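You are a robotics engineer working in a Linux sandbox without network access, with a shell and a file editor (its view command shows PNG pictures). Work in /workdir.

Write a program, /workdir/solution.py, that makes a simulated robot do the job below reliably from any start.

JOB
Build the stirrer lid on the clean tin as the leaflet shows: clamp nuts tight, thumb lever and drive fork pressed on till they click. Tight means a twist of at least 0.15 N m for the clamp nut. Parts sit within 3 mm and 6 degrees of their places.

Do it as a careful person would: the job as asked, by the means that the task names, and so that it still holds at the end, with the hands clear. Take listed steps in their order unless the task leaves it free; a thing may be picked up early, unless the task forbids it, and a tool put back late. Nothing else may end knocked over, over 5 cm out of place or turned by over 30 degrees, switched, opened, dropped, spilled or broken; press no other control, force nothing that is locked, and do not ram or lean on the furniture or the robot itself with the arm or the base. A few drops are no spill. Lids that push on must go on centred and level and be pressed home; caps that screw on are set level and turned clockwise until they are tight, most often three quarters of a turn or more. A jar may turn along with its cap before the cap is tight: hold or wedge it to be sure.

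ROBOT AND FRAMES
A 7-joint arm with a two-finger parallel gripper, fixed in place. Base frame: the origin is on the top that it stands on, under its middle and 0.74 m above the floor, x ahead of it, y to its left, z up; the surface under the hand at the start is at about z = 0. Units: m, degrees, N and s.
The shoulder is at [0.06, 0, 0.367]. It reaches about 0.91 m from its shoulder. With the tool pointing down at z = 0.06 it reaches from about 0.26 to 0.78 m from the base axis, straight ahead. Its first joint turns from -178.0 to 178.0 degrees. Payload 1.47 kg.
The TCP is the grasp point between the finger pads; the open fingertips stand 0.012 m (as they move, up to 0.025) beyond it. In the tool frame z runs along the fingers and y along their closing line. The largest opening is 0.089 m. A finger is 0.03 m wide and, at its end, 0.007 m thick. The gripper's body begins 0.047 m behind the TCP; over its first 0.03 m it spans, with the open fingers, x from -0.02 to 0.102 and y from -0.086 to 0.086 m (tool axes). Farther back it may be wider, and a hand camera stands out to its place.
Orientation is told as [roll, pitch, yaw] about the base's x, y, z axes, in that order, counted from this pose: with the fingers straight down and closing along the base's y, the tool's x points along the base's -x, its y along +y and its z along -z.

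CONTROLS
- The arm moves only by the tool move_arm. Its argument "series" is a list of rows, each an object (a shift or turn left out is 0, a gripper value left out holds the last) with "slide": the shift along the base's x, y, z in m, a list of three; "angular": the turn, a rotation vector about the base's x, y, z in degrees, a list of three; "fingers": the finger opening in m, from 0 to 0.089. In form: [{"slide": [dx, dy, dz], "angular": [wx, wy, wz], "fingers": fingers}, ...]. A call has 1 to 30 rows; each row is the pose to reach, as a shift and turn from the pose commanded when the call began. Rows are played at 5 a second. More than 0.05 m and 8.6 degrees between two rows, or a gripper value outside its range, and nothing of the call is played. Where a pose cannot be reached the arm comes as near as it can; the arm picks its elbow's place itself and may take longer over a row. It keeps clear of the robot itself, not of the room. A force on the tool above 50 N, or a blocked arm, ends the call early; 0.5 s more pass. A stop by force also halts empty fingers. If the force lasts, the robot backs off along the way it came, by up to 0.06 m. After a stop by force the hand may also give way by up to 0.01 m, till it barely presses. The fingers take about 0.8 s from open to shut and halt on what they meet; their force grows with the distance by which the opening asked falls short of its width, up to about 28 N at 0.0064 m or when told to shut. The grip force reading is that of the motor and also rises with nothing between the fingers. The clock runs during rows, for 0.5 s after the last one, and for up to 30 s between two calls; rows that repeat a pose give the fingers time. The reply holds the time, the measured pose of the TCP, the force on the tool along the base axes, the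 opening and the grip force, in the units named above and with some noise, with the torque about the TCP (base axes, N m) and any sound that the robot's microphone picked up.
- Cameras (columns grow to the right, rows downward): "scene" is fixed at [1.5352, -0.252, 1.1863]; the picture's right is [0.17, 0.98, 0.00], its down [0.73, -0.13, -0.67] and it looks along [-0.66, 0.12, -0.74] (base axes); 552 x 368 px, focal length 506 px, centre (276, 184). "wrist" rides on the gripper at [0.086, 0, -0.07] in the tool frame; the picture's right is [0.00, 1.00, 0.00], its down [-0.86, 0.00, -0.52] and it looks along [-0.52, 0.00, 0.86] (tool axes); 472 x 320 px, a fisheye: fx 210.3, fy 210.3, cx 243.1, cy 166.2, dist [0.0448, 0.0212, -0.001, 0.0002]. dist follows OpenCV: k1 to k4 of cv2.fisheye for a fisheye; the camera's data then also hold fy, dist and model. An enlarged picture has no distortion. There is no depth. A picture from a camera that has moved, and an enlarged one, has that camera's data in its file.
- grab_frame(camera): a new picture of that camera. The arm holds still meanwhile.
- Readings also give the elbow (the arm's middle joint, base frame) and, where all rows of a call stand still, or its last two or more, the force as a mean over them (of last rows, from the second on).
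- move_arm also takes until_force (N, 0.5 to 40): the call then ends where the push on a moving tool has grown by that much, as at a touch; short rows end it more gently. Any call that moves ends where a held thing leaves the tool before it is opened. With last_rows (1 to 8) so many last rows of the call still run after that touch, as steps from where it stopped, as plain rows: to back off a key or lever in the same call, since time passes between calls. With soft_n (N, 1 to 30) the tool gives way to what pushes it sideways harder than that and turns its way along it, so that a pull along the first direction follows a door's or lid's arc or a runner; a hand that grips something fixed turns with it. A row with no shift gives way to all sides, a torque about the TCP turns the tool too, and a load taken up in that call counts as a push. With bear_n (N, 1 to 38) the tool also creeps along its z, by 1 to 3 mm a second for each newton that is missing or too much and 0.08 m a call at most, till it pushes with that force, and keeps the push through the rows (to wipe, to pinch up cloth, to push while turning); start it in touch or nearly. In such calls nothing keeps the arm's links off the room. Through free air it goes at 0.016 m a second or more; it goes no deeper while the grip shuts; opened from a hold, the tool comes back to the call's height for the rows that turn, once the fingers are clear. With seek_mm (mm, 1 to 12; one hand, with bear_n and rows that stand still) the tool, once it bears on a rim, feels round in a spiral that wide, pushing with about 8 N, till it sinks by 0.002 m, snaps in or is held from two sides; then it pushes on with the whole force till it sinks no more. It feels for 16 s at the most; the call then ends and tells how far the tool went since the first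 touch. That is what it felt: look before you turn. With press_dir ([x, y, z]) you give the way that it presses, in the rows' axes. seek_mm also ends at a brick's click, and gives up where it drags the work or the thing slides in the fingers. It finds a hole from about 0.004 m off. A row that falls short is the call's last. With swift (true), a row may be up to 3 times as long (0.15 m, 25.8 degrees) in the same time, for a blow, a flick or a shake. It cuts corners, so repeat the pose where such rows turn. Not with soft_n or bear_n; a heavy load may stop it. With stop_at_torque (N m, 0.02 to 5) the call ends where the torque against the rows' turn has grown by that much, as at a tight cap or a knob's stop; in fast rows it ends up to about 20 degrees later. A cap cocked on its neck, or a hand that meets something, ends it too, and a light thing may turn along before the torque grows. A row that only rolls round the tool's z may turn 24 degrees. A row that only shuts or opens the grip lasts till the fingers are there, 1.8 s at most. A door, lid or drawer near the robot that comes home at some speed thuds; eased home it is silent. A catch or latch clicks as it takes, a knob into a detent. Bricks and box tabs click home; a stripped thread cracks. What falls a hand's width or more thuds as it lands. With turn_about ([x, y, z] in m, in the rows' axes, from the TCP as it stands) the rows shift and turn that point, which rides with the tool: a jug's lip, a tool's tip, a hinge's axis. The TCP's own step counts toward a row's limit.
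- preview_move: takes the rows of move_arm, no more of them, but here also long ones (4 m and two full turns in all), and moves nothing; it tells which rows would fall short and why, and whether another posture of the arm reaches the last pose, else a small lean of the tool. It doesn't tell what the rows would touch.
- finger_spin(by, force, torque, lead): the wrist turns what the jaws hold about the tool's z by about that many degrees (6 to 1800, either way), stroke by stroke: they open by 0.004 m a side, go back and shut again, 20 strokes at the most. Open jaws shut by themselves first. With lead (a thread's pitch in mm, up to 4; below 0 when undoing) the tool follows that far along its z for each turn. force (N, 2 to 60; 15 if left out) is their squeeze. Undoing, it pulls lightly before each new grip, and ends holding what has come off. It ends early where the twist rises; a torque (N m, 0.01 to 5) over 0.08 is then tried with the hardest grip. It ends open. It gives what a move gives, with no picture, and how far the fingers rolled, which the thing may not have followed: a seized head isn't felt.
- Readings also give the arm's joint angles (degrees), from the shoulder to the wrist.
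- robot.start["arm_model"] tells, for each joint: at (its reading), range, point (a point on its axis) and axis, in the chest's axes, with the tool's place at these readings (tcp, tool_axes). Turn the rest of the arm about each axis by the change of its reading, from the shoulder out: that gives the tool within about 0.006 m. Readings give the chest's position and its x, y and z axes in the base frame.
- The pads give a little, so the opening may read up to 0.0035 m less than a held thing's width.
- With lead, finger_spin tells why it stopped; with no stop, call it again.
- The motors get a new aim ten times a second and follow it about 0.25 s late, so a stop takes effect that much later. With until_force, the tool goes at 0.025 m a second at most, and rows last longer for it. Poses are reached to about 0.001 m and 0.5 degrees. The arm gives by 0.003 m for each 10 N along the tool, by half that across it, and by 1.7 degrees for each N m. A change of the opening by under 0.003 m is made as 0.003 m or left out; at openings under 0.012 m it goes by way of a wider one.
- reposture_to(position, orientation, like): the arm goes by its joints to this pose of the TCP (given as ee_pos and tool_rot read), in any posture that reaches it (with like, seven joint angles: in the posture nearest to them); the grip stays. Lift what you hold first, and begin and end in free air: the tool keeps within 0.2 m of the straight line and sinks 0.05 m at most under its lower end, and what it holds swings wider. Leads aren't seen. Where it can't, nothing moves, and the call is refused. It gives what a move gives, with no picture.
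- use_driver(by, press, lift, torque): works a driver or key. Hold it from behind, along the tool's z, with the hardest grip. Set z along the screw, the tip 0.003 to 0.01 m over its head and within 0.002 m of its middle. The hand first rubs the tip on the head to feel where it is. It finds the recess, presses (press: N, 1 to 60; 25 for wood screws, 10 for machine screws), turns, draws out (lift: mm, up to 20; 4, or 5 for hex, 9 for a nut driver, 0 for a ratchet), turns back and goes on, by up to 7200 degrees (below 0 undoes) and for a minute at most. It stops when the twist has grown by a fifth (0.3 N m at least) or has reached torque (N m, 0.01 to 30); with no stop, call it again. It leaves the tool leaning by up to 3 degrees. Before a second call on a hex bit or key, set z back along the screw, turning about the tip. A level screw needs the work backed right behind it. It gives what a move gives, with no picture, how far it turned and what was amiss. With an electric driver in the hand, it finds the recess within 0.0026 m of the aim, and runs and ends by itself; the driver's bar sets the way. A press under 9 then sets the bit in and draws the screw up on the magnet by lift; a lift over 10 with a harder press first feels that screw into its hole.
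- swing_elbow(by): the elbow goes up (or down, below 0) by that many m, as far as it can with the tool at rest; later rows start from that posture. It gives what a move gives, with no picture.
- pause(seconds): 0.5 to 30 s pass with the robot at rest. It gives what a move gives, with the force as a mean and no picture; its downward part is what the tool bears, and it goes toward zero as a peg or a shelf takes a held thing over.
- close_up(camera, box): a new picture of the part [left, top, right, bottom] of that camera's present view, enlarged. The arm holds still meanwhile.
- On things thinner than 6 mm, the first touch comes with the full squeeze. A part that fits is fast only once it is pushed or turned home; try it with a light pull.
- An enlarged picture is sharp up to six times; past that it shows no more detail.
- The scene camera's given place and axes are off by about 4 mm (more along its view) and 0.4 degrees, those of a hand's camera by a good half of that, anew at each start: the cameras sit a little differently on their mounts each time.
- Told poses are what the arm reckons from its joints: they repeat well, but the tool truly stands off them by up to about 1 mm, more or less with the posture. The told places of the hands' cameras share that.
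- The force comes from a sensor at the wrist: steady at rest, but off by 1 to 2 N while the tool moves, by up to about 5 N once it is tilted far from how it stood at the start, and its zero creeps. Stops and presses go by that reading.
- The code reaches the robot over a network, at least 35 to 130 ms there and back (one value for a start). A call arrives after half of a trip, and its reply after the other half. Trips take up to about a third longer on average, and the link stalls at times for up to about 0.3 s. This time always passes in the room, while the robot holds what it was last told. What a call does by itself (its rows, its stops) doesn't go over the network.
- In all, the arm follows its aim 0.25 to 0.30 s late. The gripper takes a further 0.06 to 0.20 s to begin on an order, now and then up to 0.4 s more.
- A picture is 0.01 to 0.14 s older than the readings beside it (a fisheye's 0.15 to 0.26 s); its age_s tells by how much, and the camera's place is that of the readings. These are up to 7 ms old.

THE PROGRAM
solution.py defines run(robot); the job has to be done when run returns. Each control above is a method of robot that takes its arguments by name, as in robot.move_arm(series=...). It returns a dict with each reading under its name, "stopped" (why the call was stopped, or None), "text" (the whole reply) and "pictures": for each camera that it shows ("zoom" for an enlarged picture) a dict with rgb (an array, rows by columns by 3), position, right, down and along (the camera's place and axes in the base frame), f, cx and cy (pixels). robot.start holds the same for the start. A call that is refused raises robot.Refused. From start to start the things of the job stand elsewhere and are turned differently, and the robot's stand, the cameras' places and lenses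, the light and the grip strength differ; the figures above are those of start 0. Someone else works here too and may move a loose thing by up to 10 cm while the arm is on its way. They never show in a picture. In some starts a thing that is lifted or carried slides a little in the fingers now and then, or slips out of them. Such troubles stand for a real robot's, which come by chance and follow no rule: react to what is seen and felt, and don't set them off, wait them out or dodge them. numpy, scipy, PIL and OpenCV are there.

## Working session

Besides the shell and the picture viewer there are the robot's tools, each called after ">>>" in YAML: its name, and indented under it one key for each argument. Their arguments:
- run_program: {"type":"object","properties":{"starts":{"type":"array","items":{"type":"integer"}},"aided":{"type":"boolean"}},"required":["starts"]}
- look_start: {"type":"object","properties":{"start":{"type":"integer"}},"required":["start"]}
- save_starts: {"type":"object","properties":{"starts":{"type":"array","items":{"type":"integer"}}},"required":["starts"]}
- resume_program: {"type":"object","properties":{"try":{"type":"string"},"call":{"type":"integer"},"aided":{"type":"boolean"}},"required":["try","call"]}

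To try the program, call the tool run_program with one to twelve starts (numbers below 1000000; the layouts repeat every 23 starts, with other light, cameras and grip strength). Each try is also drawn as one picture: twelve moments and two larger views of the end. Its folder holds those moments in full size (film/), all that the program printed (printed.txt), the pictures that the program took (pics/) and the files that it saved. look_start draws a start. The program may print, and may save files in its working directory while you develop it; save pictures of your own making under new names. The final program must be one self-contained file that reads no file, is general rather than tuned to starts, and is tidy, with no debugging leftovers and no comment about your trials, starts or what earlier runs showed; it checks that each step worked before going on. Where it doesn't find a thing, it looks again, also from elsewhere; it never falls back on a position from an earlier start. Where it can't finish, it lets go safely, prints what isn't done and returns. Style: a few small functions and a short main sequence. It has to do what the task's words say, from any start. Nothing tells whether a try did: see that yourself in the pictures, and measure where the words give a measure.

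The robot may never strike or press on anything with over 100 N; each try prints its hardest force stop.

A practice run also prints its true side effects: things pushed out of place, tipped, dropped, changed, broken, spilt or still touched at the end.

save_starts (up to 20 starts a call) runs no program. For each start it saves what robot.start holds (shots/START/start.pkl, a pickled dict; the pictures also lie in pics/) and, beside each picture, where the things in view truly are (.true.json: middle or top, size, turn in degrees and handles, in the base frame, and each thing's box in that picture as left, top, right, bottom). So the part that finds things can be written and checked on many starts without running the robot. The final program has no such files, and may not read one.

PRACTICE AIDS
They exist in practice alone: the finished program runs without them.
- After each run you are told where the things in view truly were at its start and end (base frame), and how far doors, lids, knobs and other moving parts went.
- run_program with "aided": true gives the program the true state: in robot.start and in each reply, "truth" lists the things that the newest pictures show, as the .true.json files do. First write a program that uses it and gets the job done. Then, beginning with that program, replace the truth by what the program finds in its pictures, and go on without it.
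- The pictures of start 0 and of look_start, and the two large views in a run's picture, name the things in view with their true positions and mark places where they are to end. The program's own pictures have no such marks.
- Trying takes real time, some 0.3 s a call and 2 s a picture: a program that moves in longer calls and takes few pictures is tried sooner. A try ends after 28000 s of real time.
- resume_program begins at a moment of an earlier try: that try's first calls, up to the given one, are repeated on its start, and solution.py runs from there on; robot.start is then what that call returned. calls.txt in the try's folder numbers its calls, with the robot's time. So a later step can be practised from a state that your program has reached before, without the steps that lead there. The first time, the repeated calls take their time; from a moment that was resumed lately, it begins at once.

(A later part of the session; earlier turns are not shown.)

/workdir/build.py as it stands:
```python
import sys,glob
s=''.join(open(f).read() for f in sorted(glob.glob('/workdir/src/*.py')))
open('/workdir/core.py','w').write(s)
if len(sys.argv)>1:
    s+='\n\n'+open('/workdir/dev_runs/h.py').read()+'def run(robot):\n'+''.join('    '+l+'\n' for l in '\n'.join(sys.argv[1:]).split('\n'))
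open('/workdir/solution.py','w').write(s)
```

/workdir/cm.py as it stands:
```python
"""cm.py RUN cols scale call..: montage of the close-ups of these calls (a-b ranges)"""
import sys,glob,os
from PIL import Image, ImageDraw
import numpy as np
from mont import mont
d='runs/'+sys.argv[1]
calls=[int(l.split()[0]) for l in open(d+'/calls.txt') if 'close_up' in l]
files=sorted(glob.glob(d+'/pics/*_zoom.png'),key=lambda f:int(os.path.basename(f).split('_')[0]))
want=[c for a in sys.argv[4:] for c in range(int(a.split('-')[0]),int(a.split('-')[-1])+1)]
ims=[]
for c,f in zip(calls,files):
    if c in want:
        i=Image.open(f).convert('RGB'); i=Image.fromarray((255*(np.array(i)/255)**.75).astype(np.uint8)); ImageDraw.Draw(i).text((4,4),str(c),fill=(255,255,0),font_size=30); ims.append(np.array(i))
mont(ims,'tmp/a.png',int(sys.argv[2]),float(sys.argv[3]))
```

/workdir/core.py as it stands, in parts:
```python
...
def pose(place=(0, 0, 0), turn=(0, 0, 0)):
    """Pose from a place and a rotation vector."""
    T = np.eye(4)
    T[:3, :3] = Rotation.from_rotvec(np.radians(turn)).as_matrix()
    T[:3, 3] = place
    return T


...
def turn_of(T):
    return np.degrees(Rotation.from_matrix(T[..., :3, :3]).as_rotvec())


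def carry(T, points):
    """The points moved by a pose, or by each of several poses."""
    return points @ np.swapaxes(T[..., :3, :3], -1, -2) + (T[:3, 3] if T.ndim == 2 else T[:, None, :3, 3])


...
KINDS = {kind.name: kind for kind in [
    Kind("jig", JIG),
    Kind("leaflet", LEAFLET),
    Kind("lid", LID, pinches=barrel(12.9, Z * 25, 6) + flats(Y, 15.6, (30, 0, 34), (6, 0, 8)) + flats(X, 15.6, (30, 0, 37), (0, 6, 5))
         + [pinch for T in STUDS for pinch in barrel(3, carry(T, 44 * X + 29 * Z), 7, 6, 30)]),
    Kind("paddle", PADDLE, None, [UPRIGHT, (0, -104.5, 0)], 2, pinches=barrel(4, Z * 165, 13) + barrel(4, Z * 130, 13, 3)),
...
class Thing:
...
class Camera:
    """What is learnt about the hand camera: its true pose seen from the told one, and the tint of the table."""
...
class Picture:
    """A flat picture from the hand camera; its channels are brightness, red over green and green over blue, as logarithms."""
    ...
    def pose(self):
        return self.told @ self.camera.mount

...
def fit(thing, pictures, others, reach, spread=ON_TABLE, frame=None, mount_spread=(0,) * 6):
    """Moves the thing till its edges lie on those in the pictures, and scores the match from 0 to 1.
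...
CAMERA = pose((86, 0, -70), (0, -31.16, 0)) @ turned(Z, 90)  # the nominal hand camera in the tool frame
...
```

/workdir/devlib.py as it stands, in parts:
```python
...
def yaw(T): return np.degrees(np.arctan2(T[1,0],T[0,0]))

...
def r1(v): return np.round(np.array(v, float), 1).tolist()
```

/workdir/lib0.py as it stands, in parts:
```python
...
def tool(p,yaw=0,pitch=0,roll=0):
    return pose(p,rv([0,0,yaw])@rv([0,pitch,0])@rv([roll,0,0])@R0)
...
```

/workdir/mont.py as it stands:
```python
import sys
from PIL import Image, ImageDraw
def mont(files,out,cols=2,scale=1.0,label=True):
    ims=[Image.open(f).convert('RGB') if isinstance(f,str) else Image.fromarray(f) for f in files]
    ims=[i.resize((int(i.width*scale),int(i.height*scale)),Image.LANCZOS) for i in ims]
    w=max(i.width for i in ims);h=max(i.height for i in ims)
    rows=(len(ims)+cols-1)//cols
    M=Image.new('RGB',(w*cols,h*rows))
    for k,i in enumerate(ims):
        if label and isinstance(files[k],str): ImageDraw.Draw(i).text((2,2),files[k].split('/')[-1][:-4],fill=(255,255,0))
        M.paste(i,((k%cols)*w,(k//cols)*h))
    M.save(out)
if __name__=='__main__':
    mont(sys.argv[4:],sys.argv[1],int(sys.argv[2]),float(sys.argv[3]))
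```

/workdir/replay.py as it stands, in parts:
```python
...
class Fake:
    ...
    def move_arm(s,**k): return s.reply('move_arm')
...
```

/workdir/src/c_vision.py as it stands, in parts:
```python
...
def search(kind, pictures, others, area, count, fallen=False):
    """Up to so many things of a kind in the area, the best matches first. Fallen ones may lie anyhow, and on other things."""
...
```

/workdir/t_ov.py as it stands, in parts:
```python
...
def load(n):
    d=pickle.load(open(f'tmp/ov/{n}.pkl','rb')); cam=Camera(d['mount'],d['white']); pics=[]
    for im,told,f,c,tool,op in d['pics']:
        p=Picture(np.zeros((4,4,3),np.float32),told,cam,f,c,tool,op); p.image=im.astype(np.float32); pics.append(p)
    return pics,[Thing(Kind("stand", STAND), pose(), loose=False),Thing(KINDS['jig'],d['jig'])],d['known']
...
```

```bash
cd /workdir && cat ev.py; for d in runs/026_* runs/031_* runs/037_*; do echo "== $d"; awk '/STEP 14/{f=1} f' $d/detail.txt | grep -E "height|felt|STOP|INSPECT|SETBACK|line 4|SLID" | cut -c1-150; done
```

```text
import sys,re,glob
d=glob.glob(f'runs/{sys.argv[1]}*')[0];lo,hi=(int(sys.argv[2]),int(sys.argv[3])) if len(sys.argv)>3 else (0,99999)
pat=sys.argv[4] if len(sys.argv)>4 else 'SLID|height|felt|SETBACK|SOUND|STEP|search|twists'
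last=None
for l in open(d+'/detail.txt'):
    m=re.match(r'\[(\d+)\]\s+(.*)',l)
    if m and lo<=int(m[1])<=hi and re.search(pat,m[2]) and m[2]!=last:
        last=m[2];print(m[1],m[2].replace(', ',' ')[:170])
== runs/026_start1
== runs/026_start25
[1307] SLID [1.5, 0.0, -1.9, 0.0, -2.0, -0.2] 0.73
[1351]   line 4 left[0.9, 0.6, 11.5] f[0.1, -1.0, -0.5] w48.1 stopped in row 8: the force on 
[1351] height 7.4
[1352] STOP stopped in row 2: it sank and bears again, or is held from two sides; the commanded pose is now the measured o
[1352] felt -0.9 [0.8, -1.3]
[1362] INSPECT fork [-0.1, 0.4, -0.4] [-0.0, -0.1, 0.2] 0.58
[1366]   line 4 left[0.8, 0.3, 4.3] f[-0.5, -0.4, -0.3] w0.0 stopped in row 14: the force o 
[1381] INSPECT fork [-0.5, -0.7, -0.5] [0.7, 0.2, 0.5] 0.54
== runs/026_start26
[1149]   line 4 left[0.9, 0.7, 8.6] f[0.2, 0.6, 0.3] w48.0 stopped in row 10: the force o 
[1149] height 4.6
[1150] STOP stopped in row 2: it sank and bears again, or is held from two sides; the commanded pose is now the measured o
[1150] felt -3.1 [-0.2, -1.1]
[1161] INSPECT fork [-0.1, -0.1, 0.4] [-0.2, 0.1, 0.6] 0.52
[1165]   line 4 left[0.6, 0.1, 4.0] f[0.5, 0.5, 1.0] w0.0 stopped in row 13: the force o 
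[1182] INSPECT fork [-0.4, -0.1, -0.7] [0.4, 0.0, 0.7] 0.54
== runs/026_start28
[1187]   line 4 left[0.5, 0.2, 11.1] f[-0.1, 0.1, 0.5] w48.1 stopped in row 9: the force on 
[1187] height 7.1
[1188] STOP stopped in row 2: it sank and bears again, or is held from two sides; the commanded pose is now the measured o
[1188] felt -1.4 [-0.6, -0.8]
[1198] INSPECT fork [-0.3, 0.5, -0.1] [0.4, 0.0, -1.1] 0.62
[1202]   line 4 left[0.9, -0.3, 3.3] f[-0.1, 0.1, 0.4] w0.0 stopped in row 14: the force o 
[1217] INSPECT fork [-0.4, 0.2, -0.6] [0.6, 0.3, -0.9] 0.62
== runs/026_start7
[1528]   line 4 left[0.9, 0.1, 8.2] f[3.0, -0.7, 3.9] w48.0 stopped in row 12: the force o 
[1528] height 3.9
[1529] STOP 
[1529] felt 2.7 [-2.2, -2.6]
[1530] SETBACK the fork does not go in
[1568] SLID [-3.4, -0.0, -1.2, -0.0, -1.6, 0.0] 0.67
[1580]   line 4 left[0.7, -0.3, 12.6] f[2.7, -0.6, 1.1] w48.0 stopped in row 7: the force on 
[1580] height 8.7
[1581] STOP stopped in row 2: it sank and bears again, or is held from two sides; the commanded pose is now the measured o
[1581] felt -0.3 [-2.1, -2.4]
[1590] INSPECT fork [-0.8, 0.3, -0.3] [0.1, -0.3, -0.3] 0.59
[1594]   line 4 left[0.0, -0.7, 2.8] f[-0.1, -0.1, 1.0] w0.0 stopped in row 14: the force o 
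[1607] INSPECT fork [-0.4, 0.2, -0.9] [0.2, -0.2, -0.4] 0.6
== runs/026_start9
[1238] SLID [0.4, -0.0, -0.7, 0.0, -0.5, 0.0] 0.7
[1243] SLID [-0.4, -0.0, 0.9, -0.0, -0.9, 0.0] 0.68
[1250]   line 4 left[-0.2, 0.4, 9.9] f[0.2, 0.3, -0.3] w48.0 stopped in row 9: the force on 
[1250] height 6.0
[1251] STOP 
[1251] felt -1.5 [-0.1, -1.1]
[1260] INSPECT fork [0.4, -1.4, -0.3] [-0.5, -0.1, -2.7] 0.56
[1264]   line 4 left[0.4, 0.0, 3.6] f[-0.2, 0.0, 0.8] w0.0 stopped in row 14: the force o 
[1278] INSPECT fork [0.3, -0.4, -0.8] [-0.5, -0.1, -2.8] 0.6
== runs/031_start1
[1277]   line 4 left[-0.1, -0.3, 10.4] f[-0.1, -0.1, 1.2] w47.9 stopped in row 8: the force on 
[1277] height 6.7
[1278] STOP 
[1278] felt -0.8 [-0.3, 1.4]
[1287] INSPECT fork [0.8, 0.9, -0.3] [-0.8, -0.3, 2.7] 0.47
[1291]   line 4 left[0.4, -0.2, 3.9] f[-0.1, 0.4, 2.3] w0.0 stopped in row 13: the force o 
[1303] INSPECT fork [0.4, 0.0, -1.2] [-0.4, -0.0, 2.6] 0.48
== runs/031_start25
[1133] SLID [0.7, -0.1, -1.5, -0.1, -1.8, 0.1] 0.69
[1159] SLID [-0.6, -0.0, 0.1, 0.0, 4.1, -0.0] 0.55
[1162] SLID [-0.8, -0.2, -1.6, -0.0, 1.5, -0.1] 0.6
[1167]   line 4 left[0.6, 0.2, 3.0] f[0.5, -0.5, -0.3] w48.1 stopped in row 16: the force o 
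[1167] height -1.2
[1178] INSPECT fork [0.2, 0.5, -0.5] [0.4, -0.4, 0.5] 0.54
[1182]   line 4 left[0.5, -0.0, 4.6] f[-0.4, -0.6, -0.3] w0.0 stopped in row 13: the force o 
[1197] INSPECT fork [-0.4, 0.3, -0.1] [0.5, -0.3, 0.8] 0.58
== runs/031_start26
[1111]   line 4 left[-0.0, 0.3, 10.4] f[0.0, 0.8, 1.2] w48.0 stopped in row 9: the force on 
[1111] height 5.9
[1112] STOP 
[1112] felt -1.5 [-1.6, -0.3]
[1124] INSPECT fork [1.4, -0.3, -0.7] [-1.8, -0.8, -0.9] 0.3
[1128]   line 4 left[0.2, -0.3, 3.7] f[0.1, 0.5, 1.2] w0.0 stopped in row 13: the force o 
[1145] INSPECT fork [0.1, -0.8, -1.1] [-2.3, 0.1, 2.5] 0.35
== runs/031_start30
[1273]   line 4 left[1.0, 0.0, 4.1] f[-0.2, -0.2, 0.9] w48.0 stopped in row 15: the force o 
[1273] height 0.1
[1283] INSPECT fork [0.4, 0.6, 0.1] [0.2, -0.2, -0.8] 0.63
[1287]   line 4 left[-0.0, -0.2, 3.8] f[0.2, -0.1, 0.2] w0.0 stopped in row 13: the force o 
[1302] INSPECT fork [-0.3, 0.2, -0.9] [0.1, -0.1, -0.7] 0.64
== runs/031_start31
[1314]   line 4 left[0.4, -0.1, 3.1] f[1.3, -0.7, 2.6] w48.1 stopped in row 16: the force o 
[1314] height -1.0
[1324] INSPECT fork [0.0, -0.6, 0.1] [0.3, -0.2, -0.6] 0.55
[1328]   line 4 left[0.5, -0.0, 3.8] f[-0.3, -0.2, 1.3] w0.0 stopped in row 14: the force o 
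[1341] INSPECT fork [-0.1, -0.2, -0.9] [0.4, 0.6, -0.1] 0.53
== runs/031_start9
[1171] SLID [0.0, -0.0, 1.0, 0.0, -2.8, 0.1] 0.65
[1173]   line 4 left[0.9, 0.0, 4.7] f[-0.7, 0.3, 1.8] w48.0 stopped in row 14: the force o 
[1173] height 0.5
[1183] INSPECT fork [0.7, 0.4, -0.6] [0.2, -0.3, -0.1] 0.58
[1187]   line 4 left[0.3, -0.2, 3.7] f[-0.2, 0.0, 0.7] w0.0 stopped in row 13: the force o 
[1201] INSPECT fork [0.1, 0.2, -1.2] [0.2, 0.4, 0.4] 0.57
== runs/037_start46
[1227] SLID [-0.1, 0.0, -0.8, 0.1, 0.6, 0.0] 0.66
[1232] SLID [0.6, 0.1, 0.8, -0.1, 1.5, -0.0] 0.66
[1234]   line 4 left[0.2, 0.2, 2.9] f[-1.1, -0.1, 3.4] w48.0 stopped in row 15: the force o 
[1234] height -1.2
[1243] INSPECT fork [-0.1, -0.4, -0.4] [-0.4, 0.6, -0.1] 0.54
[1247]   line 4 left[0.7, -0.4, 3.8] f[-1.3, 0.0, 1.8] w0.0 stopped in row 14: the force o 
[1260] INSPECT fork [0.2, -0.4, -1.0] [-0.3, -0.7, 0.5] 0.55
== runs/037_start47
[1250] SLID [-2.5, -0.1, -0.3, -0.0, 4.6, 0.0] 0.69
[1260] SLID [-0.1, 0.0, -0.9, -0.0, -4.4, 0.0] 0.61
[1262]   line 4 left[0.5, 0.1, 10.1] f[-0.6, -0.6, 0.8] w48.0 stopped in row 9: the force on 
[1262] height 5.9
[1263] STOP stopped in row 2: it sank and bears again, or is held from two sides; the commanded pose is now the measured o
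[1263] felt -1.9 [-0.2, 0.1]
[1272] INSPECT fork [-0.3, -0.0, -0.7] [-0.4, 0.3, 0.0] 0.55
[1276]   line 4 left[0.4, 0.1, 3.6] f[-0.3, -0.6, 0.8] w0.0 stopped in row 13: the force o 
[1292] INSPECT fork [0.3, 0.3, -0.8] [-0.4, -0.5, 0.0] 0.59
== runs/037_start50
[1173] SLID [-0.0, 0.0, 0.7, -0.1, 0.8, -0.0] 0.67
[1183] SLID [-0.1, 0.0, 0.3, 0.0, 0.5, -0.0] 0.66
[1185]   line 4 left[0.5, -0.6, 11.8] f[0.8, -1.0, -0.3] w48.0 stopped in row 8: the force on 
[1185] height 7.5
[1186] STOP stopped in row 2: it sank and bears again, or is held from two sides; the commanded pose is now the measured o
[1186] felt -0.7 [-0.1, 0.8]
[1195] INSPECT fork [-0.7, 0.2, -0.4] [0.1, -0.4, -0.1] 0.57
[1199]   line 4 left[1.2, -0.3, 3.8] f[-0.3, 0.5, 1.1] w0.0 stopped in row 14: the force o 
[1214] INSPECT fork [-0.7, 0.2, -1.1] [0.6, 0.1, 0.2] 0.6
== runs/037_start51
[1243]   line 4 left[0.7, -0.3, 2.6] f[1.4, 0.1, -0.2] w47.9 stopped in row 16: the force o 
[1243] height -1.0
[1253] INSPECT fork [-0.0, 0.2, -0.5] [0.3, -0.2, 0.3] 0.56
[1257]   line 4 left[0.4, -0.1, 3.5] f[1.3, 0.3, -0.5] w0.0 stopped in row 13: the force o 
[1274] INSPECT fork [-0.1, -0.0, -1.1] [0.3, 0.5, 0.5] 0.57
== runs/037_start52
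[1140] SLID [-2.7, -0.0, -0.6, 0.2, 3.2, 0.1] 0.65
[1152]   line 4 left[0.4, -0.1, 13.6] f[0.6, 0.9, -1.0] w48.0 stopped in row 6: the force on 
[1152] height 9.6
[1153] STOP stopped in row 2: it sank and bears again, or is held from two sides; the commanded pose is now the measured o
[1153] felt -1.4 [0.4, 2.3]
[1162] INSPECT fork [-0.4, -1.1, 0.1] [-0.3, 0.5, 1.2] 0.51
[1166]   line 4 left[0.1, 0.5, 3.7] f[0.4, 0.6, -0.3] w0.0 stopped in row 13: the force o 
[1178] INSPECT fork [0.4, -0.2, -0.8] [-0.2, -0.5, 1.8] 0.52
== runs/037_start56
[1221]   line 4 left[0.7, -0.1, 3.8] f[-2.0, 2.4, 0.0] w48.0 stopped in row 15: the force o 
[1221] height -0.9
[1231] INSPECT fork [0.9, 0.4, -0.0] [0.2, -0.3, -0.8] 0.58
[1235]   line 4 left[0.3, -0.2, 3.7] f[0.5, 0.9, 0.6] w0.0 stopped in row 13: the force o 
[1250] INSPECT fork [0.7, 0.6, -1.1] [0.7, -0.2, -0.3] 0.55
```

```bash
cd /workdir; ./py cm.py 043_start13 4 0.6 1308-1335
```

```text
(no output)
```

View /workdir/tmp/a.png

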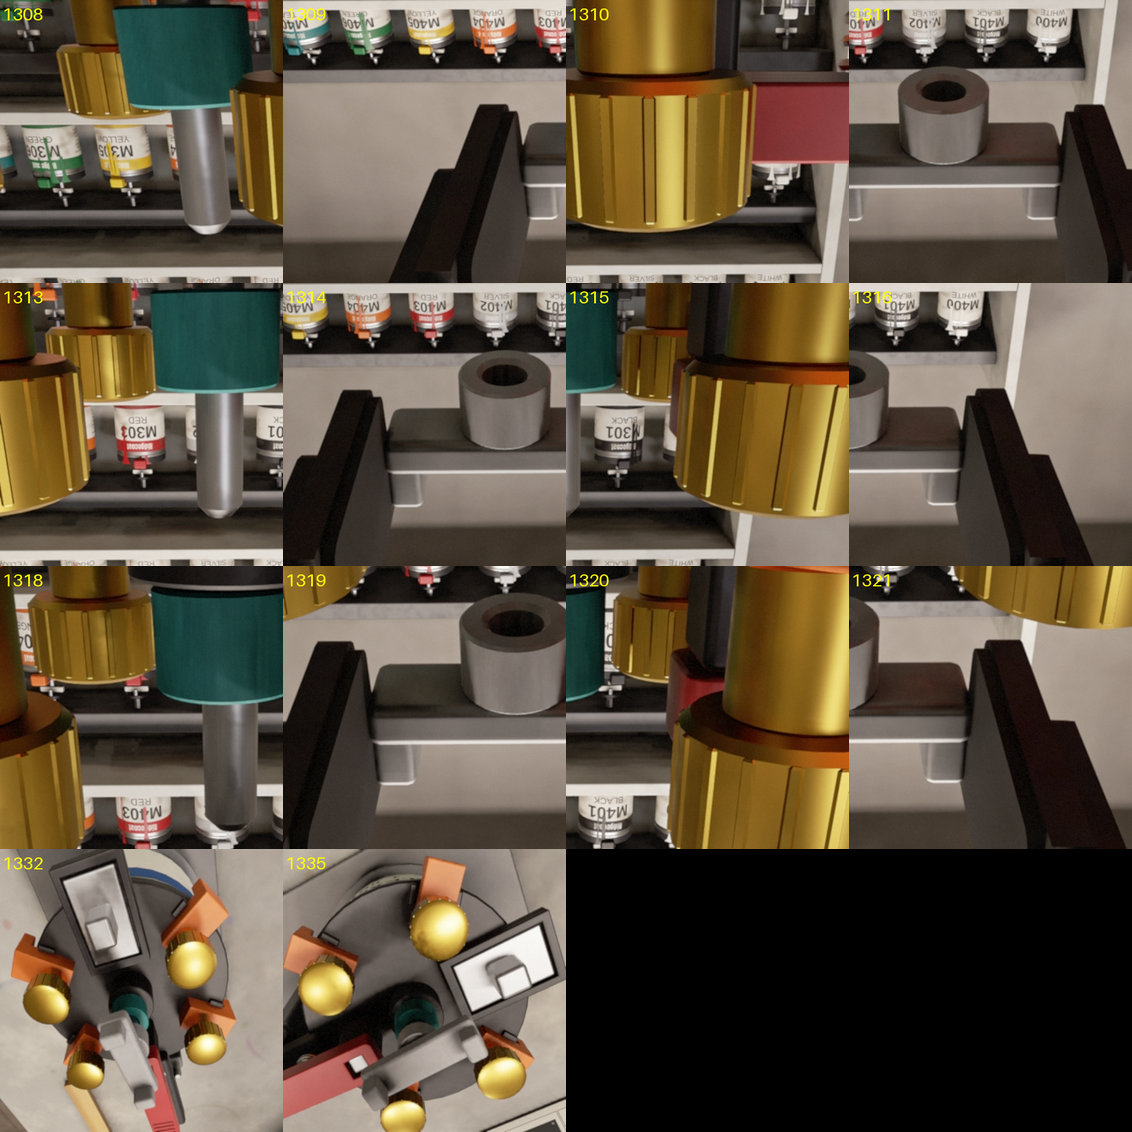

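```bash
cd /workdir && ./py cm.py 043_start14 6 0.5 140-143 150-163 175-178 219-222 236-251
```

```text
(no output)
```

View /workdir/tmp/a.png

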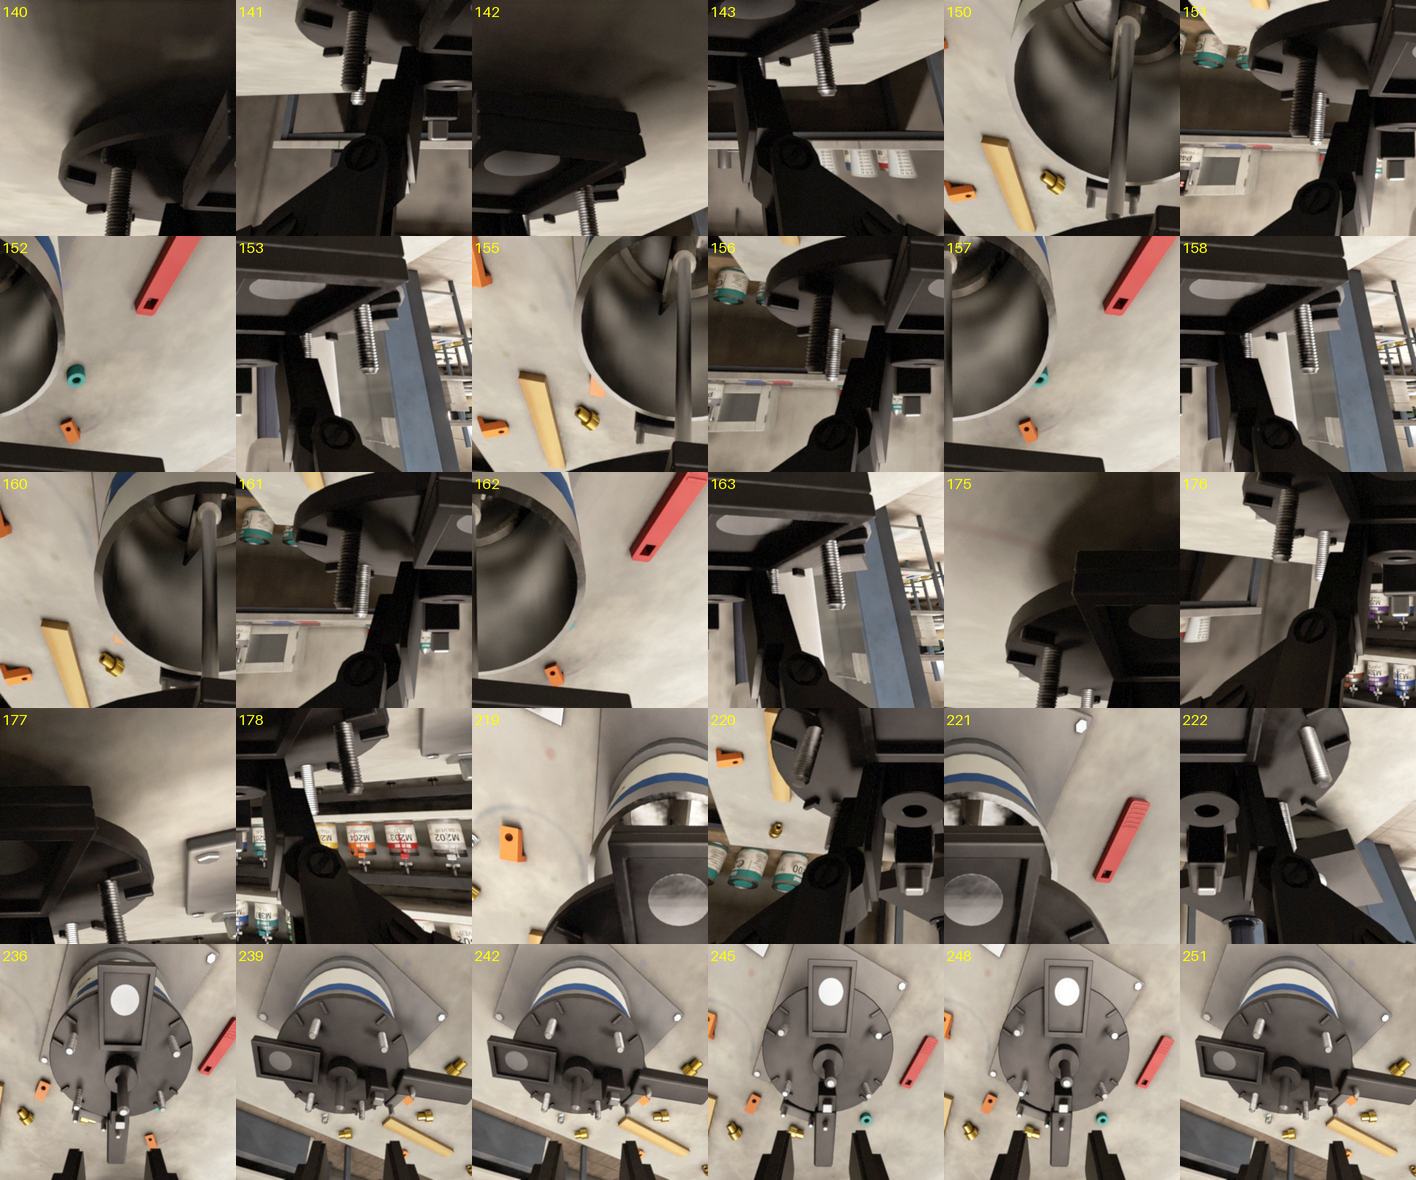

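>>> resume_program:
  try: "043_start14"
  call: 167
  aided: true

```text
start 14: the program ran to its end; ended at 230 s after 1 calls; force stops 0; side effects: wt lid is still touched; picture: runs/048_start14/film.png
truly, at the start (base frame, m): stirrer paddle middle [0.295, 0.097, 0.092], turned 136.0 degrees; stirrer lid middle [0.832, -0.276, 0.027], turned -71.0 degrees; shaft seal middle [0.359, -0.122, 0.007], turned 49.0 degrees; rim clamp middle [0.456, 0.051, 0.007], turned 130.0 degrees; rim clamp middle [0.589, 0.047, 0.007], turned 138.0 degrees; rim clamp middle [0.469, 0.239, 0.007], turned 43.0 degrees; rim clamp middle [0.272, -0.086, 0.007], turned -176.0 degrees; pouring slide middle [0.657, -0.059, 0.012], turned -143.0 degrees; lever spring middle [0.613, 0.082, 0.009], turned 82.0 degrees; clamp nut middle [0.42, 0.111, 0.011], turned -3.0 degrees; clamp nut middle [0.375, 0.007, 0.011], turned -131.0 degrees; clamp nut middle [0.584, 0.136, 0.011], turned 4.0 degrees; clamp nut middle [0.289, 0.339, 0.011], turned -63.0 degrees; thumb lever middle [0.432, -0.222, 0.006], turned -38.0 degrees; drive fork middle [0.673, -0.376, 0.008], turned 112.0 degrees; leaflet middle [0.505, -0.504, 0.133], turned 139.0 degrees
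truly, at the end (base frame, m): stirrer paddle middle [0.528, -0.106, 0.104], turned 133.0 degrees; stirrer lid middle [0.508, -0.089, 0.161], turned 139.0 degrees; shaft seal middle [0.359, -0.122, 0.007], turned 49.0 degrees; rim clamp middle [0.456, 0.051, 0.007], turned 130.0 degrees; rim clamp middle [0.589, 0.047, 0.007], turned 138.0 degrees; rim clamp middle [0.469, 0.239, 0.007], turned 43.0 degrees; rim clamp middle [0.272, -0.086, 0.007], turned -176.0 degrees; pouring slide middle [0.657, -0.059, 0.012], turned -143.0 degrees; lever spring middle [0.613, 0.082, 0.009], turned 82.0 degrees; clamp nut middle [0.42, 0.111, 0.011], turned -3.0 degrees; clamp nut middle [0.375, 0.007, 0.011], turned -131.0 degrees; clamp nut middle [0.584, 0.136, 0.011], turned 4.0 degrees; clamp nut middle [0.289, 0.339, 0.011], turned -63.0 degrees; thumb lever middle [0.432, -0.222, 0.006], turned -38.0 degrees; drive fork middle [0.673, -0.376, 0.008], turned 112.0 degrees; clamp rest middle [0.424, 0.184, 0.006], turned 135.0 degrees
stirrer paddle [0.528, -0.106, 0.104] 133.0
stirrer lid [0.508, -0.089, 0.161] 139.0
pouring slide [0.657, -0.059, 0.012] -143.0
```

```bash
cd /workdir && cat > solution.py <<'E'
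def tell(robot, tag, q):
    r = robot.grab_frame(camera="scene")
    print(tag, q.get("t"), q["ee_pos"], q["tool_rot"], q["ft_force"], (q.get("stopped") or "")[:60], [(t["name"][8:], t["centre"], t["yaw"]) for t in r["truth"] if t["name"] in ("stirrer paddle", "stirrer lid")])
def run(robot):
    tell(robot, "start", robot.start)
    tell(robot, "bear", robot.move_arm(series=[{}] * 8, bear_n=6, press_dir=[0, 0, -1]))
    tell(robot, "still", robot.move_arm(series=[{}] * 3))
    tell(robot, "seek", robot.move_arm(series=[{}, {}], bear_n=6, seek_mm=4, press_dir=[0, 0, -1]))
    tell(robot, "seek", robot.move_arm(series=[{}, {}], bear_n=6, seek_mm=4, press_dir=[0, 0, -1]))
E
cat runs/048_start14/printed.txt; python3 - <<'E'
import pickle,numpy as np,sys
sys.path.insert(0,'/workdir')
import core
for s in (13,14):
    d=pickle.load(open(f'/workdir/runs/044_start{s}/st2.pkl','rb'))
    for n,T,*a in d['things']:
        if n in('jig','lid','paddle'): print(s,n,np.round(T[:3,3],1),round(np.degrees(np.arctan2(T[1,0],T[0,0])),1))
E
python3 ev.py 044_start14 120 400 'plan|fit lid|SLID|height|felt|INSPECT|grip'
```

```text
stirrer paddle [0.528, -0.106, 0.104] 133.0
stirrer lid [0.508, -0.089, 0.161] 139.0
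pouring slide [0.657, -0.059, 0.012] -143.0
13 jig [495.2   0.6   1.5] 134.7
13 lid [4.947e+02 2.000e-01 1.253e+02] 134.5
13 paddle [496.    0.9  11.5] -44.4
14 jig [ 529.  -107.8    1.6] 134.9
14 lid [ 529.8 -108.   126.2] 134.6
14 paddle [ 530.5 -106.2   13.1] 134.0
123 INSPECT paddle [-0.4 -1.7 -0.3] [0.1 0.1 -0.6] 0.53
123 plan lid [831.7 -274.9 26.5] c3.8 w26 t-39/-39 to[529.1 -107.1 126.0] at[-14.4 -6.7 35.6]
124 grip 33.8 -> 33.6 0.0N f[0.1 -0.6 -0.6]
131 fit lid n1 s0.61 d[-0.4 -2.0 0.6] r[0.0 -0.0 0.4] at[831.3 -276.8 27.2]
136 fit lid n2 s0.67 d[-0.1 0.1 0.5] r[-0.0 -0.1 0.1] at[831.2 -276.7 27.6]
139 grip 0.0 -> 25.9 27.8N f[-0.2 -0.3 -0.6]
143 fit lid n1 s0.57 d[0.2 -0.3 -0.0] r[-0.1 0.1 0.3] at[830.8 -277.4 28.2] hand
153 fit lid n1 s0.57 d[0.7 0.6 -0.0] r[0.1 -0.0 0.1] at[497.1 -110.7 247.3] hand
158 fit lid n1 s0.57 d[0.8 0.2 0.0] r[-0.0 0.0 -0.1] at[510.5 -89.0 247.1] hand
163 fit lid n1 s0.57 d[-0.2 0.2 -0.0] r[-0.0 0.0 0.1] at[510.8 -89.2 232.6] hand
167 height 0.9
168 grip 32.8 -> 32.5 0.0N f[0.2 -0.3 -0.6]
176 INSPECT lid [-0.5 -0.2 0.0] [0.0 0.1 -0.4] 0.59
```

>>> resume_program:
  try: "043_start14"
  call: 167
  aided: true

```text
start 14: the program ran to its end; ended at 267 s after 9 calls; force stops 0; side effects: wt lid is still touched; picture: runs/049_start14/film.png
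truly, at the start (base frame, m): stirrer paddle middle [0.295, 0.097, 0.092], turned 136.0 degrees; stirrer lid middle [0.832, -0.276, 0.027], turned -71.0 degrees; shaft seal middle [0.359, -0.122, 0.007], turned 49.0 degrees; rim clamp middle [0.456, 0.051, 0.007], turned 130.0 degrees; rim clamp middle [0.589, 0.047, 0.007], turned 138.0 degrees; rim clamp middle [0.469, 0.239, 0.007], turned 43.0 degrees; rim clamp middle [0.272, -0.086, 0.007], turned -176.0 degrees; pouring slide middle [0.657, -0.059, 0.012], turned -143.0 degrees; lever spring middle [0.613, 0.082, 0.009], turned 82.0 degrees; clamp nut middle [0.42, 0.111, 0.011], turned -3.0 degrees; clamp nut middle [0.375, 0.007, 0.011], turned -131.0 degrees; clamp nut middle [0.584, 0.136, 0.011], turned 4.0 degrees; clamp nut middle [0.289, 0.339, 0.011], turned -63.0 degrees; thumb lever middle [0.432, -0.222, 0.006], turned -38.0 degrees; drive fork middle [0.673, -0.376, 0.008], turned 112.0 degrees; leaflet middle [0.505, -0.504, 0.133], turned 139.0 degrees
truly, at the end (base frame, m): stirrer paddle middle [0.527, -0.107, 0.106], turned 143.0 degrees; stirrer lid middle [0.504, -0.095, 0.16], turned 149.0 degrees; shaft seal middle [0.359, -0.122, 0.007], turned 49.0 degrees; rim clamp middle [0.456, 0.051, 0.007], turned 130.0 degrees; rim clamp middle [0.589, 0.047, 0.007], turned 138.0 degrees; rim clamp middle [0.469, 0.239, 0.007], turned 43.0 degrees; rim clamp middle [0.272, -0.086, 0.007], turned -176.0 degrees; pouring slide middle [0.657, -0.059, 0.012], turned -143.0 degrees; lever spring middle [0.613, 0.082, 0.009], turned 82.0 degrees; clamp nut middle [0.42, 0.111, 0.011], turned -3.0 degrees; clamp nut middle [0.375, 0.007, 0.011], turned -131.0 degrees; clamp nut middle [0.584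, 0.136, 0.011], turned 4.0 degrees; clamp nut middle [0.289, 0.339, 0.011], turned -63.0 degrees; thumb lever middle [0.432, -0.222, 0.006], turned -38.0 degrees; drive fork middle [0.673, -0.376, 0.008], turned 112.0 degrees; clamp rest middle [0.424, 0.184, 0.006], turned 135.0 degrees
start 229.6 [0.5356, -0.1114, 0.1799] [0.7, -39.0, 149.2] [0.7, -0.5, -0.3] stopped in row 12: the force on the tool changed by as much  [('paddle', [0.528, -0.106, 0.104], 133.0), ('lid', [0.508, -0.089, 0.161], 139.0)]
bear 231.9 [0.5355, -0.1114, 0.1799] [0.5, -38.9, 149.3] [0.3, 0.0, 5.3]  [('paddle', [0.528, -0.106, 0.104], 133.0), ('lid', [0.508, -0.089, 0.16], 139.0)]
still 233.3 [0.5356, -0.1114, 0.1799] [0.5, -38.9, 149.3] [0.4, 0.0, 5.2]  [('paddle', [0.528, -0.106, 0.104], 133.0), ('lid', [0.508, -0.089, 0.16], 139.0)]
seek 250.2 [0.5375, -0.1133, 0.1771] [0.3, -39.2, 150.6] [0.3, -1.2, 2.7]  [('paddle', [0.529, -0.107, 0.105], 141.0), ('lid', [0.508, -0.095, 0.159], 150.0)]
seek 267.2 [0.5333, -0.1136, 0.1786] [0.1, -39.0, 149.1] [2.0, 0.0, 3.6]  [('paddle', [0.527, -0.107, 0.106], 143.0), ('lid', [0.504, -0.095, 0.16], 149.0)]
```

```bash
cd /workdir && python3 build.py && cat > t_zoom.py <<'E'
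from devlib import *
import os, core as C
from core import *
from PIL import Image
C.say = lambda *a: None
def zooms(run, calls, cam, opening):
    d='runs/'+run; cs=[int(l.split()[0]) for l in open(d+'/calls.txt') if 'close_up' in l]
    files=sorted(glob.glob(d+'/pics/*_zoom.png'),key=lambda f:int(os.path.basename(f).split('_')[0])); out=[]
    for c,f in zip(cs,files):
        if c in calls:
            z=json.load(open(f[:-3]+'json')); told=pose(np.array(z['position'])*1000); told[:3,:3]=Rotation.from_matrix(np.transpose([z['right'],z['down'],z['along']])).as_matrix()
            out.append(Picture(np.log(np.array(Image.open(f))[...,:3]+np.float32(12)),told,cam,z['f'],np.array([z['cx'],z['cy']])-.5,told@inv(CAMERA),opening))
    return out
E
cat > tmp/lid14.py <<'E'
import sys; sys.path.insert(0,'/workdir')
from t_zoom import *
d=pickle.load(open('runs/044_start14/st1.pkl','rb')); cam=Camera(d['mount'],d['white'])
things=[Thing(KINDS[n],*a) for n,*a in d['things']]; lid=[t for t in things if t.kind.name=='lid'][0]; others=[t for t in things if t is not lid]
P=zooms('043_start14',range(140,144),cam,26); fit(lid,P,others,4); print(lid.score,r1(lid.middle),yaw(lid.pose)); hold=inv(P[0].tool)@lid.pose
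for c in (150,155,160):
    P=zooms('043_start14',range(c,c+4),cam,26); tool=P[0].tool; T0=tool@hold
    pinch = pose(carry(tool, Z * 18), Z * np.degrees(np.arctan2(-tool[0, 1], tool[1, 1])))
    print(c,'pred yaw',round(yaw(T0),1))
    for y in(-8,-4,0,4,8):
        t=Thing(lid.kind,pinch@pose(turn=Z*y)@inv(pinch)@T0); s=fit(t,P,others,3,(1.5,1,3,1,3,3),pinch); D=inv(pinch)@t.pose@inv(T0)@pinch
        print('  ',y,round(s,2),r1(D[:3,3]),r1(turn_of(D)),round(yaw(t.pose),1))
E
./py tmp/lid14.py
```

```text
0.5876358135087321 [830.4, -276.7, 27.6] -71.81882064102403
150 pred yaw 134.3
   -8 0.38 [1.4, -0.3, -0.3] [0.6, 0.4, -7.9] 126.4
   -4 0.42 [0.1, 0.3, -0.3] [-0.3, 0.2, -3.8] 130.5
   0 0.47 [-0.0, 0.2, -0.2] [-0.1, 0.4, 0.8] 135.1
   4 0.51 [0.5, 0.3, -0.2] [-0.3, 0.5, 4.0] 138.3
   8 0.4 [-0.1, -0.0, -0.2] [0.3, -0.6, 7.8] 142.0
155 pred yaw 134.3
   -8 0.4 [1.3, -0.3, -0.6] [0.6, 1.1, -8.0] 126.2
   -4 0.42 [1.6, -0.2, -0.8] [0.3, 0.6, -3.6] 130.6
   0 0.47 [0.1, 0.2, -0.5] [-0.2, 0.6, 1.4] 135.6
   4 0.51 [0.7, 0.3, -0.5] [-0.3, 0.4, 4.0] 138.3
   8 0.41 [0.3, -0.1, -0.6] [0.3, -0.0, 8.2] 142.4
160 pred yaw 134.3
   -8 0.39 [0.4, -0.4, -0.4] [0.6, 0.3, -8.3] 126.0
   -4 0.43 [-0.6, 0.0, -0.6] [-0.2, 0.4, -4.3] 130.0
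   0 0.49 [-0.1, 0.1, -0.6] [0.2, 0.4, 1.0] 135.3
   4 0.51 [0.3, 0.2, -0.5] [-0.1, 0.2, 3.9] 138.2
   8 0.42 [0.8, 0.1, -0.5] [-0.0, -0.1, 8.1] 142.4
```

```bash
cd /workdir && cat > tmp/seeks.py <<'E'
import re,glob,collections
R=collections.defaultdict(list)
for f in sorted(glob.glob('runs/0[234]*/detail.txt')):
    if f[5:8]<'025': continue
    part=None; cur=[]
    def flush():
        global cur
        if cur: R[part].append((f[5:8]+'_'+f.split('start')[1].split('/')[0],' '.join(cur)))
        cur=[]
    for l in open(f):
        if m:=re.search(r'STEP (\d+) (\w+)',l): flush(); part=m[2]
        elif m:=re.search(r'\] height (\S+)',l): cur.append('h'+m[1])
        elif m:=re.search(r'\] felt (\S+) \[(.*)\]',l): cur.append('f'+m[1]+'('+m[2].replace(' ','')+')')
        elif re.search(r'\] STOP $',l.rstrip('\n')): cur.append('TO')
        elif 'SETBACK' in l and cur: cur.append('X'); flush()
        elif 'INSPECT' in l: flush()
    flush()
for p,L in R.items():
    S=[x for x in L if 'f' in x[1]]
    print('==',p,len(L),'seeks',len(S)); print('; '.join(a+':'+b for a,b in S))
E
python3 tmp/seeks.py
```

```text
== paddle 31 seeks 0

== lid 30 seeks 2
037_47:h1.4 TO f1.0(0.7,-0.8); 037_52:h3.4 f-0.9(-1.3,1.6)
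== seal 26 seeks 0

== clamp 104 seeks 23
025_10:h22.5 TO f-0.4(-0.1,-2.0); 025_11:h21.8 f0.4(0.5,-0.2); 025_23:h3.8 f1.1(1.2,0.9); 025_29:h1.6 f1.5(1.9,-1.2); 025_29:h1.3 TO f1.2(3.5,1.6); 025_7:h21.4 f-1.1(0.8,-0.7); 025_7:h22.2 f0.1(0.3,0.0); 025_7:h21.2 f-0.5(-0.5,-0.9); 025_8:h22.2 f0.9(-1.8,-0.4); 025_8:h21.5 f0.6(-0.9,0.2); 026_25:h2.0 f2.0(-0.3,1.7); 026_26:h20.5 f0.9(1.9,-1.5); 026_28:h20.6 f-1.0(1.5,-0.5); 026_7:h21.0 f-0.7(1.1,-0.1); 031_1:h21.5 f-0.2(1.0,-0.4); 031_1:h4.5 f0.8(-3.5,1.7); 031_25:h1.5 TO f1.5(-1.7,-1.9); 031_26:h1.3 TO f1.3(-2.6,-0.3); 031_30:h3.5 TO f0.2(2.4,2.6); 031_31:h22.8 f1.5(-2.2,-0.8); 031_9:h22.4 f0.8(-2.7,1.9); 037_52:h21.8 f-0.6(0.0,0.0); 037_52:h22.4 f0.5(-2.5,1.3)
== nut 101 seeks 18
025_1:h2.9 f-0.5(0.3,2.3); 025_1:h1.5 TO f-0.3(1.5,-2.4); 025_1:h2.9 f-0.2(-0.9,0.7); 025_11:h2.9 f-0.6(-0.9,-1.6); 025_27:h2.4 TO f-1.0(1.8,2.1); 025_7:h4.5 f-0.6(0.3,-1.9); 025_7:h2.6 f-0.5(-1.6,1.7); 025_7:h1.9 f-1.5(-2.5,0.6); 025_8:h2.5 f-1.1(1.8,2.8); 025_8:h2.6 f-1.1(2.1,1.6); 026_7:h2.8 TO f-0.8(-1.8,0.7); 026_7:h2.5 f-1.0(0.6,1.2); 026_9:h3.1 f-0.1(1.6,-0.6); 031_31:h2.9 TO f-0.8(1.0,-0.3); 031_9:h3.1 TO f-0.5(-0.2,-2.7); 037_46:h3.4 f-0.4(-2.1,0.4); 037_47:h5.8 f0.6(2.7,-0.0); 037_51:h2.7 TO f-0.5(0.5,1.9)
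== slide 27 seeks 18
025_1:h2.1 TO f0.1(-1.6,1.7); 025_10:h5.6 f-0.2(-0.7,1.2); 025_11:h4.8 TO f0.5(1.1,-4.7); 025_23:h5.8 f0.7(1.0,0.2); 025_7:h3.9 f-1.2(-2.3,1.8); 025_8:h3.4 f-1.4(2.7,0.9); 026_1:h9.5 f4.6(-2.6,1.2) h4.6 TO f4.8(-1.6,-0.0); 026_26:h4.8 f-0.8(-3.7,-1.6); 026_28:h2.9 f-0.8(-3.4,-1.0); 026_7:h4.2 f-1.1(0.0,1.0); 029_9:h4.7 f-0.4(1.1,-0.9); 031_1:h5.5 f0.2(-0.9,1.5); 031_26:h4.8 f-0.7(-3.7,-1.1); 031_31:h4.0 f-0.8(2.7,1.8); 037_47:h5.5 TO f0.6(1.9,3.7); 037_50:h2.3 f-2.2(0.9,3.4); 037_52:h4.4 f-0.8(-2.6,-1.7); 037_56:h5.0 f-0.3(0.8,0.6)
== spring 28 seeks 12
025_1:h11.9 f0.8(0.4,-2.6); 025_10:h3.4 TO f2.4(-0.6,1.4); 025_23:h15.6 f11.7(8.7,0.3) h10.6 f2.8(15.5,-8.4) h-1.5; 025_27:h3.2 f-6.6(-6.7,-7.0); 025_29:h2.1 TO f2.1(-1.3,3.4); 025_7:h8.8 f-0.3(-0.9,0.1); 026_7:h2.4 f1.9(-0.5,-3.4); 026_9:h9.1 f-1.1(-1.1,-0.3); 031_1:h8.7 f-0.6(2.8,-1.3); 031_30:h9.9 f-1.1(-3.2,1.7); 031_31:h1.8 f1.0(0.9,-1.9); 037_51:h8.6 f-1.6(-4.0,0.2)
== lever 43 seeks 25
025_1:h1.9 TO f1.8(3.7,0.3); 025_1:h1.4 TO f0.9(0.6,1.1); 025_10:h7.5 f-0.2(-1.2,0.4); 025_11:h7.1 f-0.3(1.6,0.9); 025_23:h5.5 f-3.2(1.1,-0.6); 025_23:h1.9 f-6.4(-0.0,0.5); 025_23:h6.6 f-2.0(2.2,-1.7); 025_23:h5.5 f-3.2(-1.3,-0.4); 026_1:h10.6 TO f10.6(-0.0,-0.4) X; 026_1:h5.6 TO f5.5(0.4,-0.1) X; 026_1:h6.8 TO f6.8(0.1,-0.0) X; 026_1:h6.8 TO f6.9(-0.4,-0.6) X; 026_1:h7.6 TO f7.6(0.5,-1.9) X; 026_1:h7.0 TO f7.0(0.2,-0.3) X; 026_1:h5.0 TO f4.0(-1.1,-0.4) X; 026_1:h7.2 TO f7.1(-0.3,-0.6) X; 026_25:h7.2 TO f6.7(6.6,4.7) X; 026_25:h8.7 f1.2(-0.7,-0.5); 026_28:h6.3 f-1.0(-0.4,-0.7); 026_7:h6.8 f-0.3(0.7,-0.5); 031_31:h6.7 f-0.7(2.9,-1.5); 031_9:h9.0 f1.6(-0.0,0.2); 037_52:h7.5 TO f0.3(0.1,0.9); 037_56:h7.1 TO f6.9(1.0,-2.0) X; 037_56:h7.6 f-0.1(-0.9,-1.5)
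== fork 25 seeks 12
026_25:h7.4 f-0.9(0.8,-1.3); 026_26:h4.6 f-3.1(-0.2,-1.1); 026_28:h7.1 f-1.4(-0.6,-0.8); 026_7:h3.9 TO f2.7(-2.2,-2.6) X; 026_7:h8.7 f-0.3(-2.1,-2.4); 026_9:h6.0 TO f-1.5(-0.1,-1.1); 030_9:h6.5 TO f-0.8(2.1,2.2); 031_1:h6.7 TO f-0.8(-0.3,1.4); 031_26:h5.9 TO f-1.5(-1.6,-0.3); 037_47:h5.9 f-1.9(-0.2,0.1); 037_50:h7.5 f-0.7(-0.1,0.8); 037_52:h9.6 f-1.4(0.4,2.3)
== None 1 seeks 0
```

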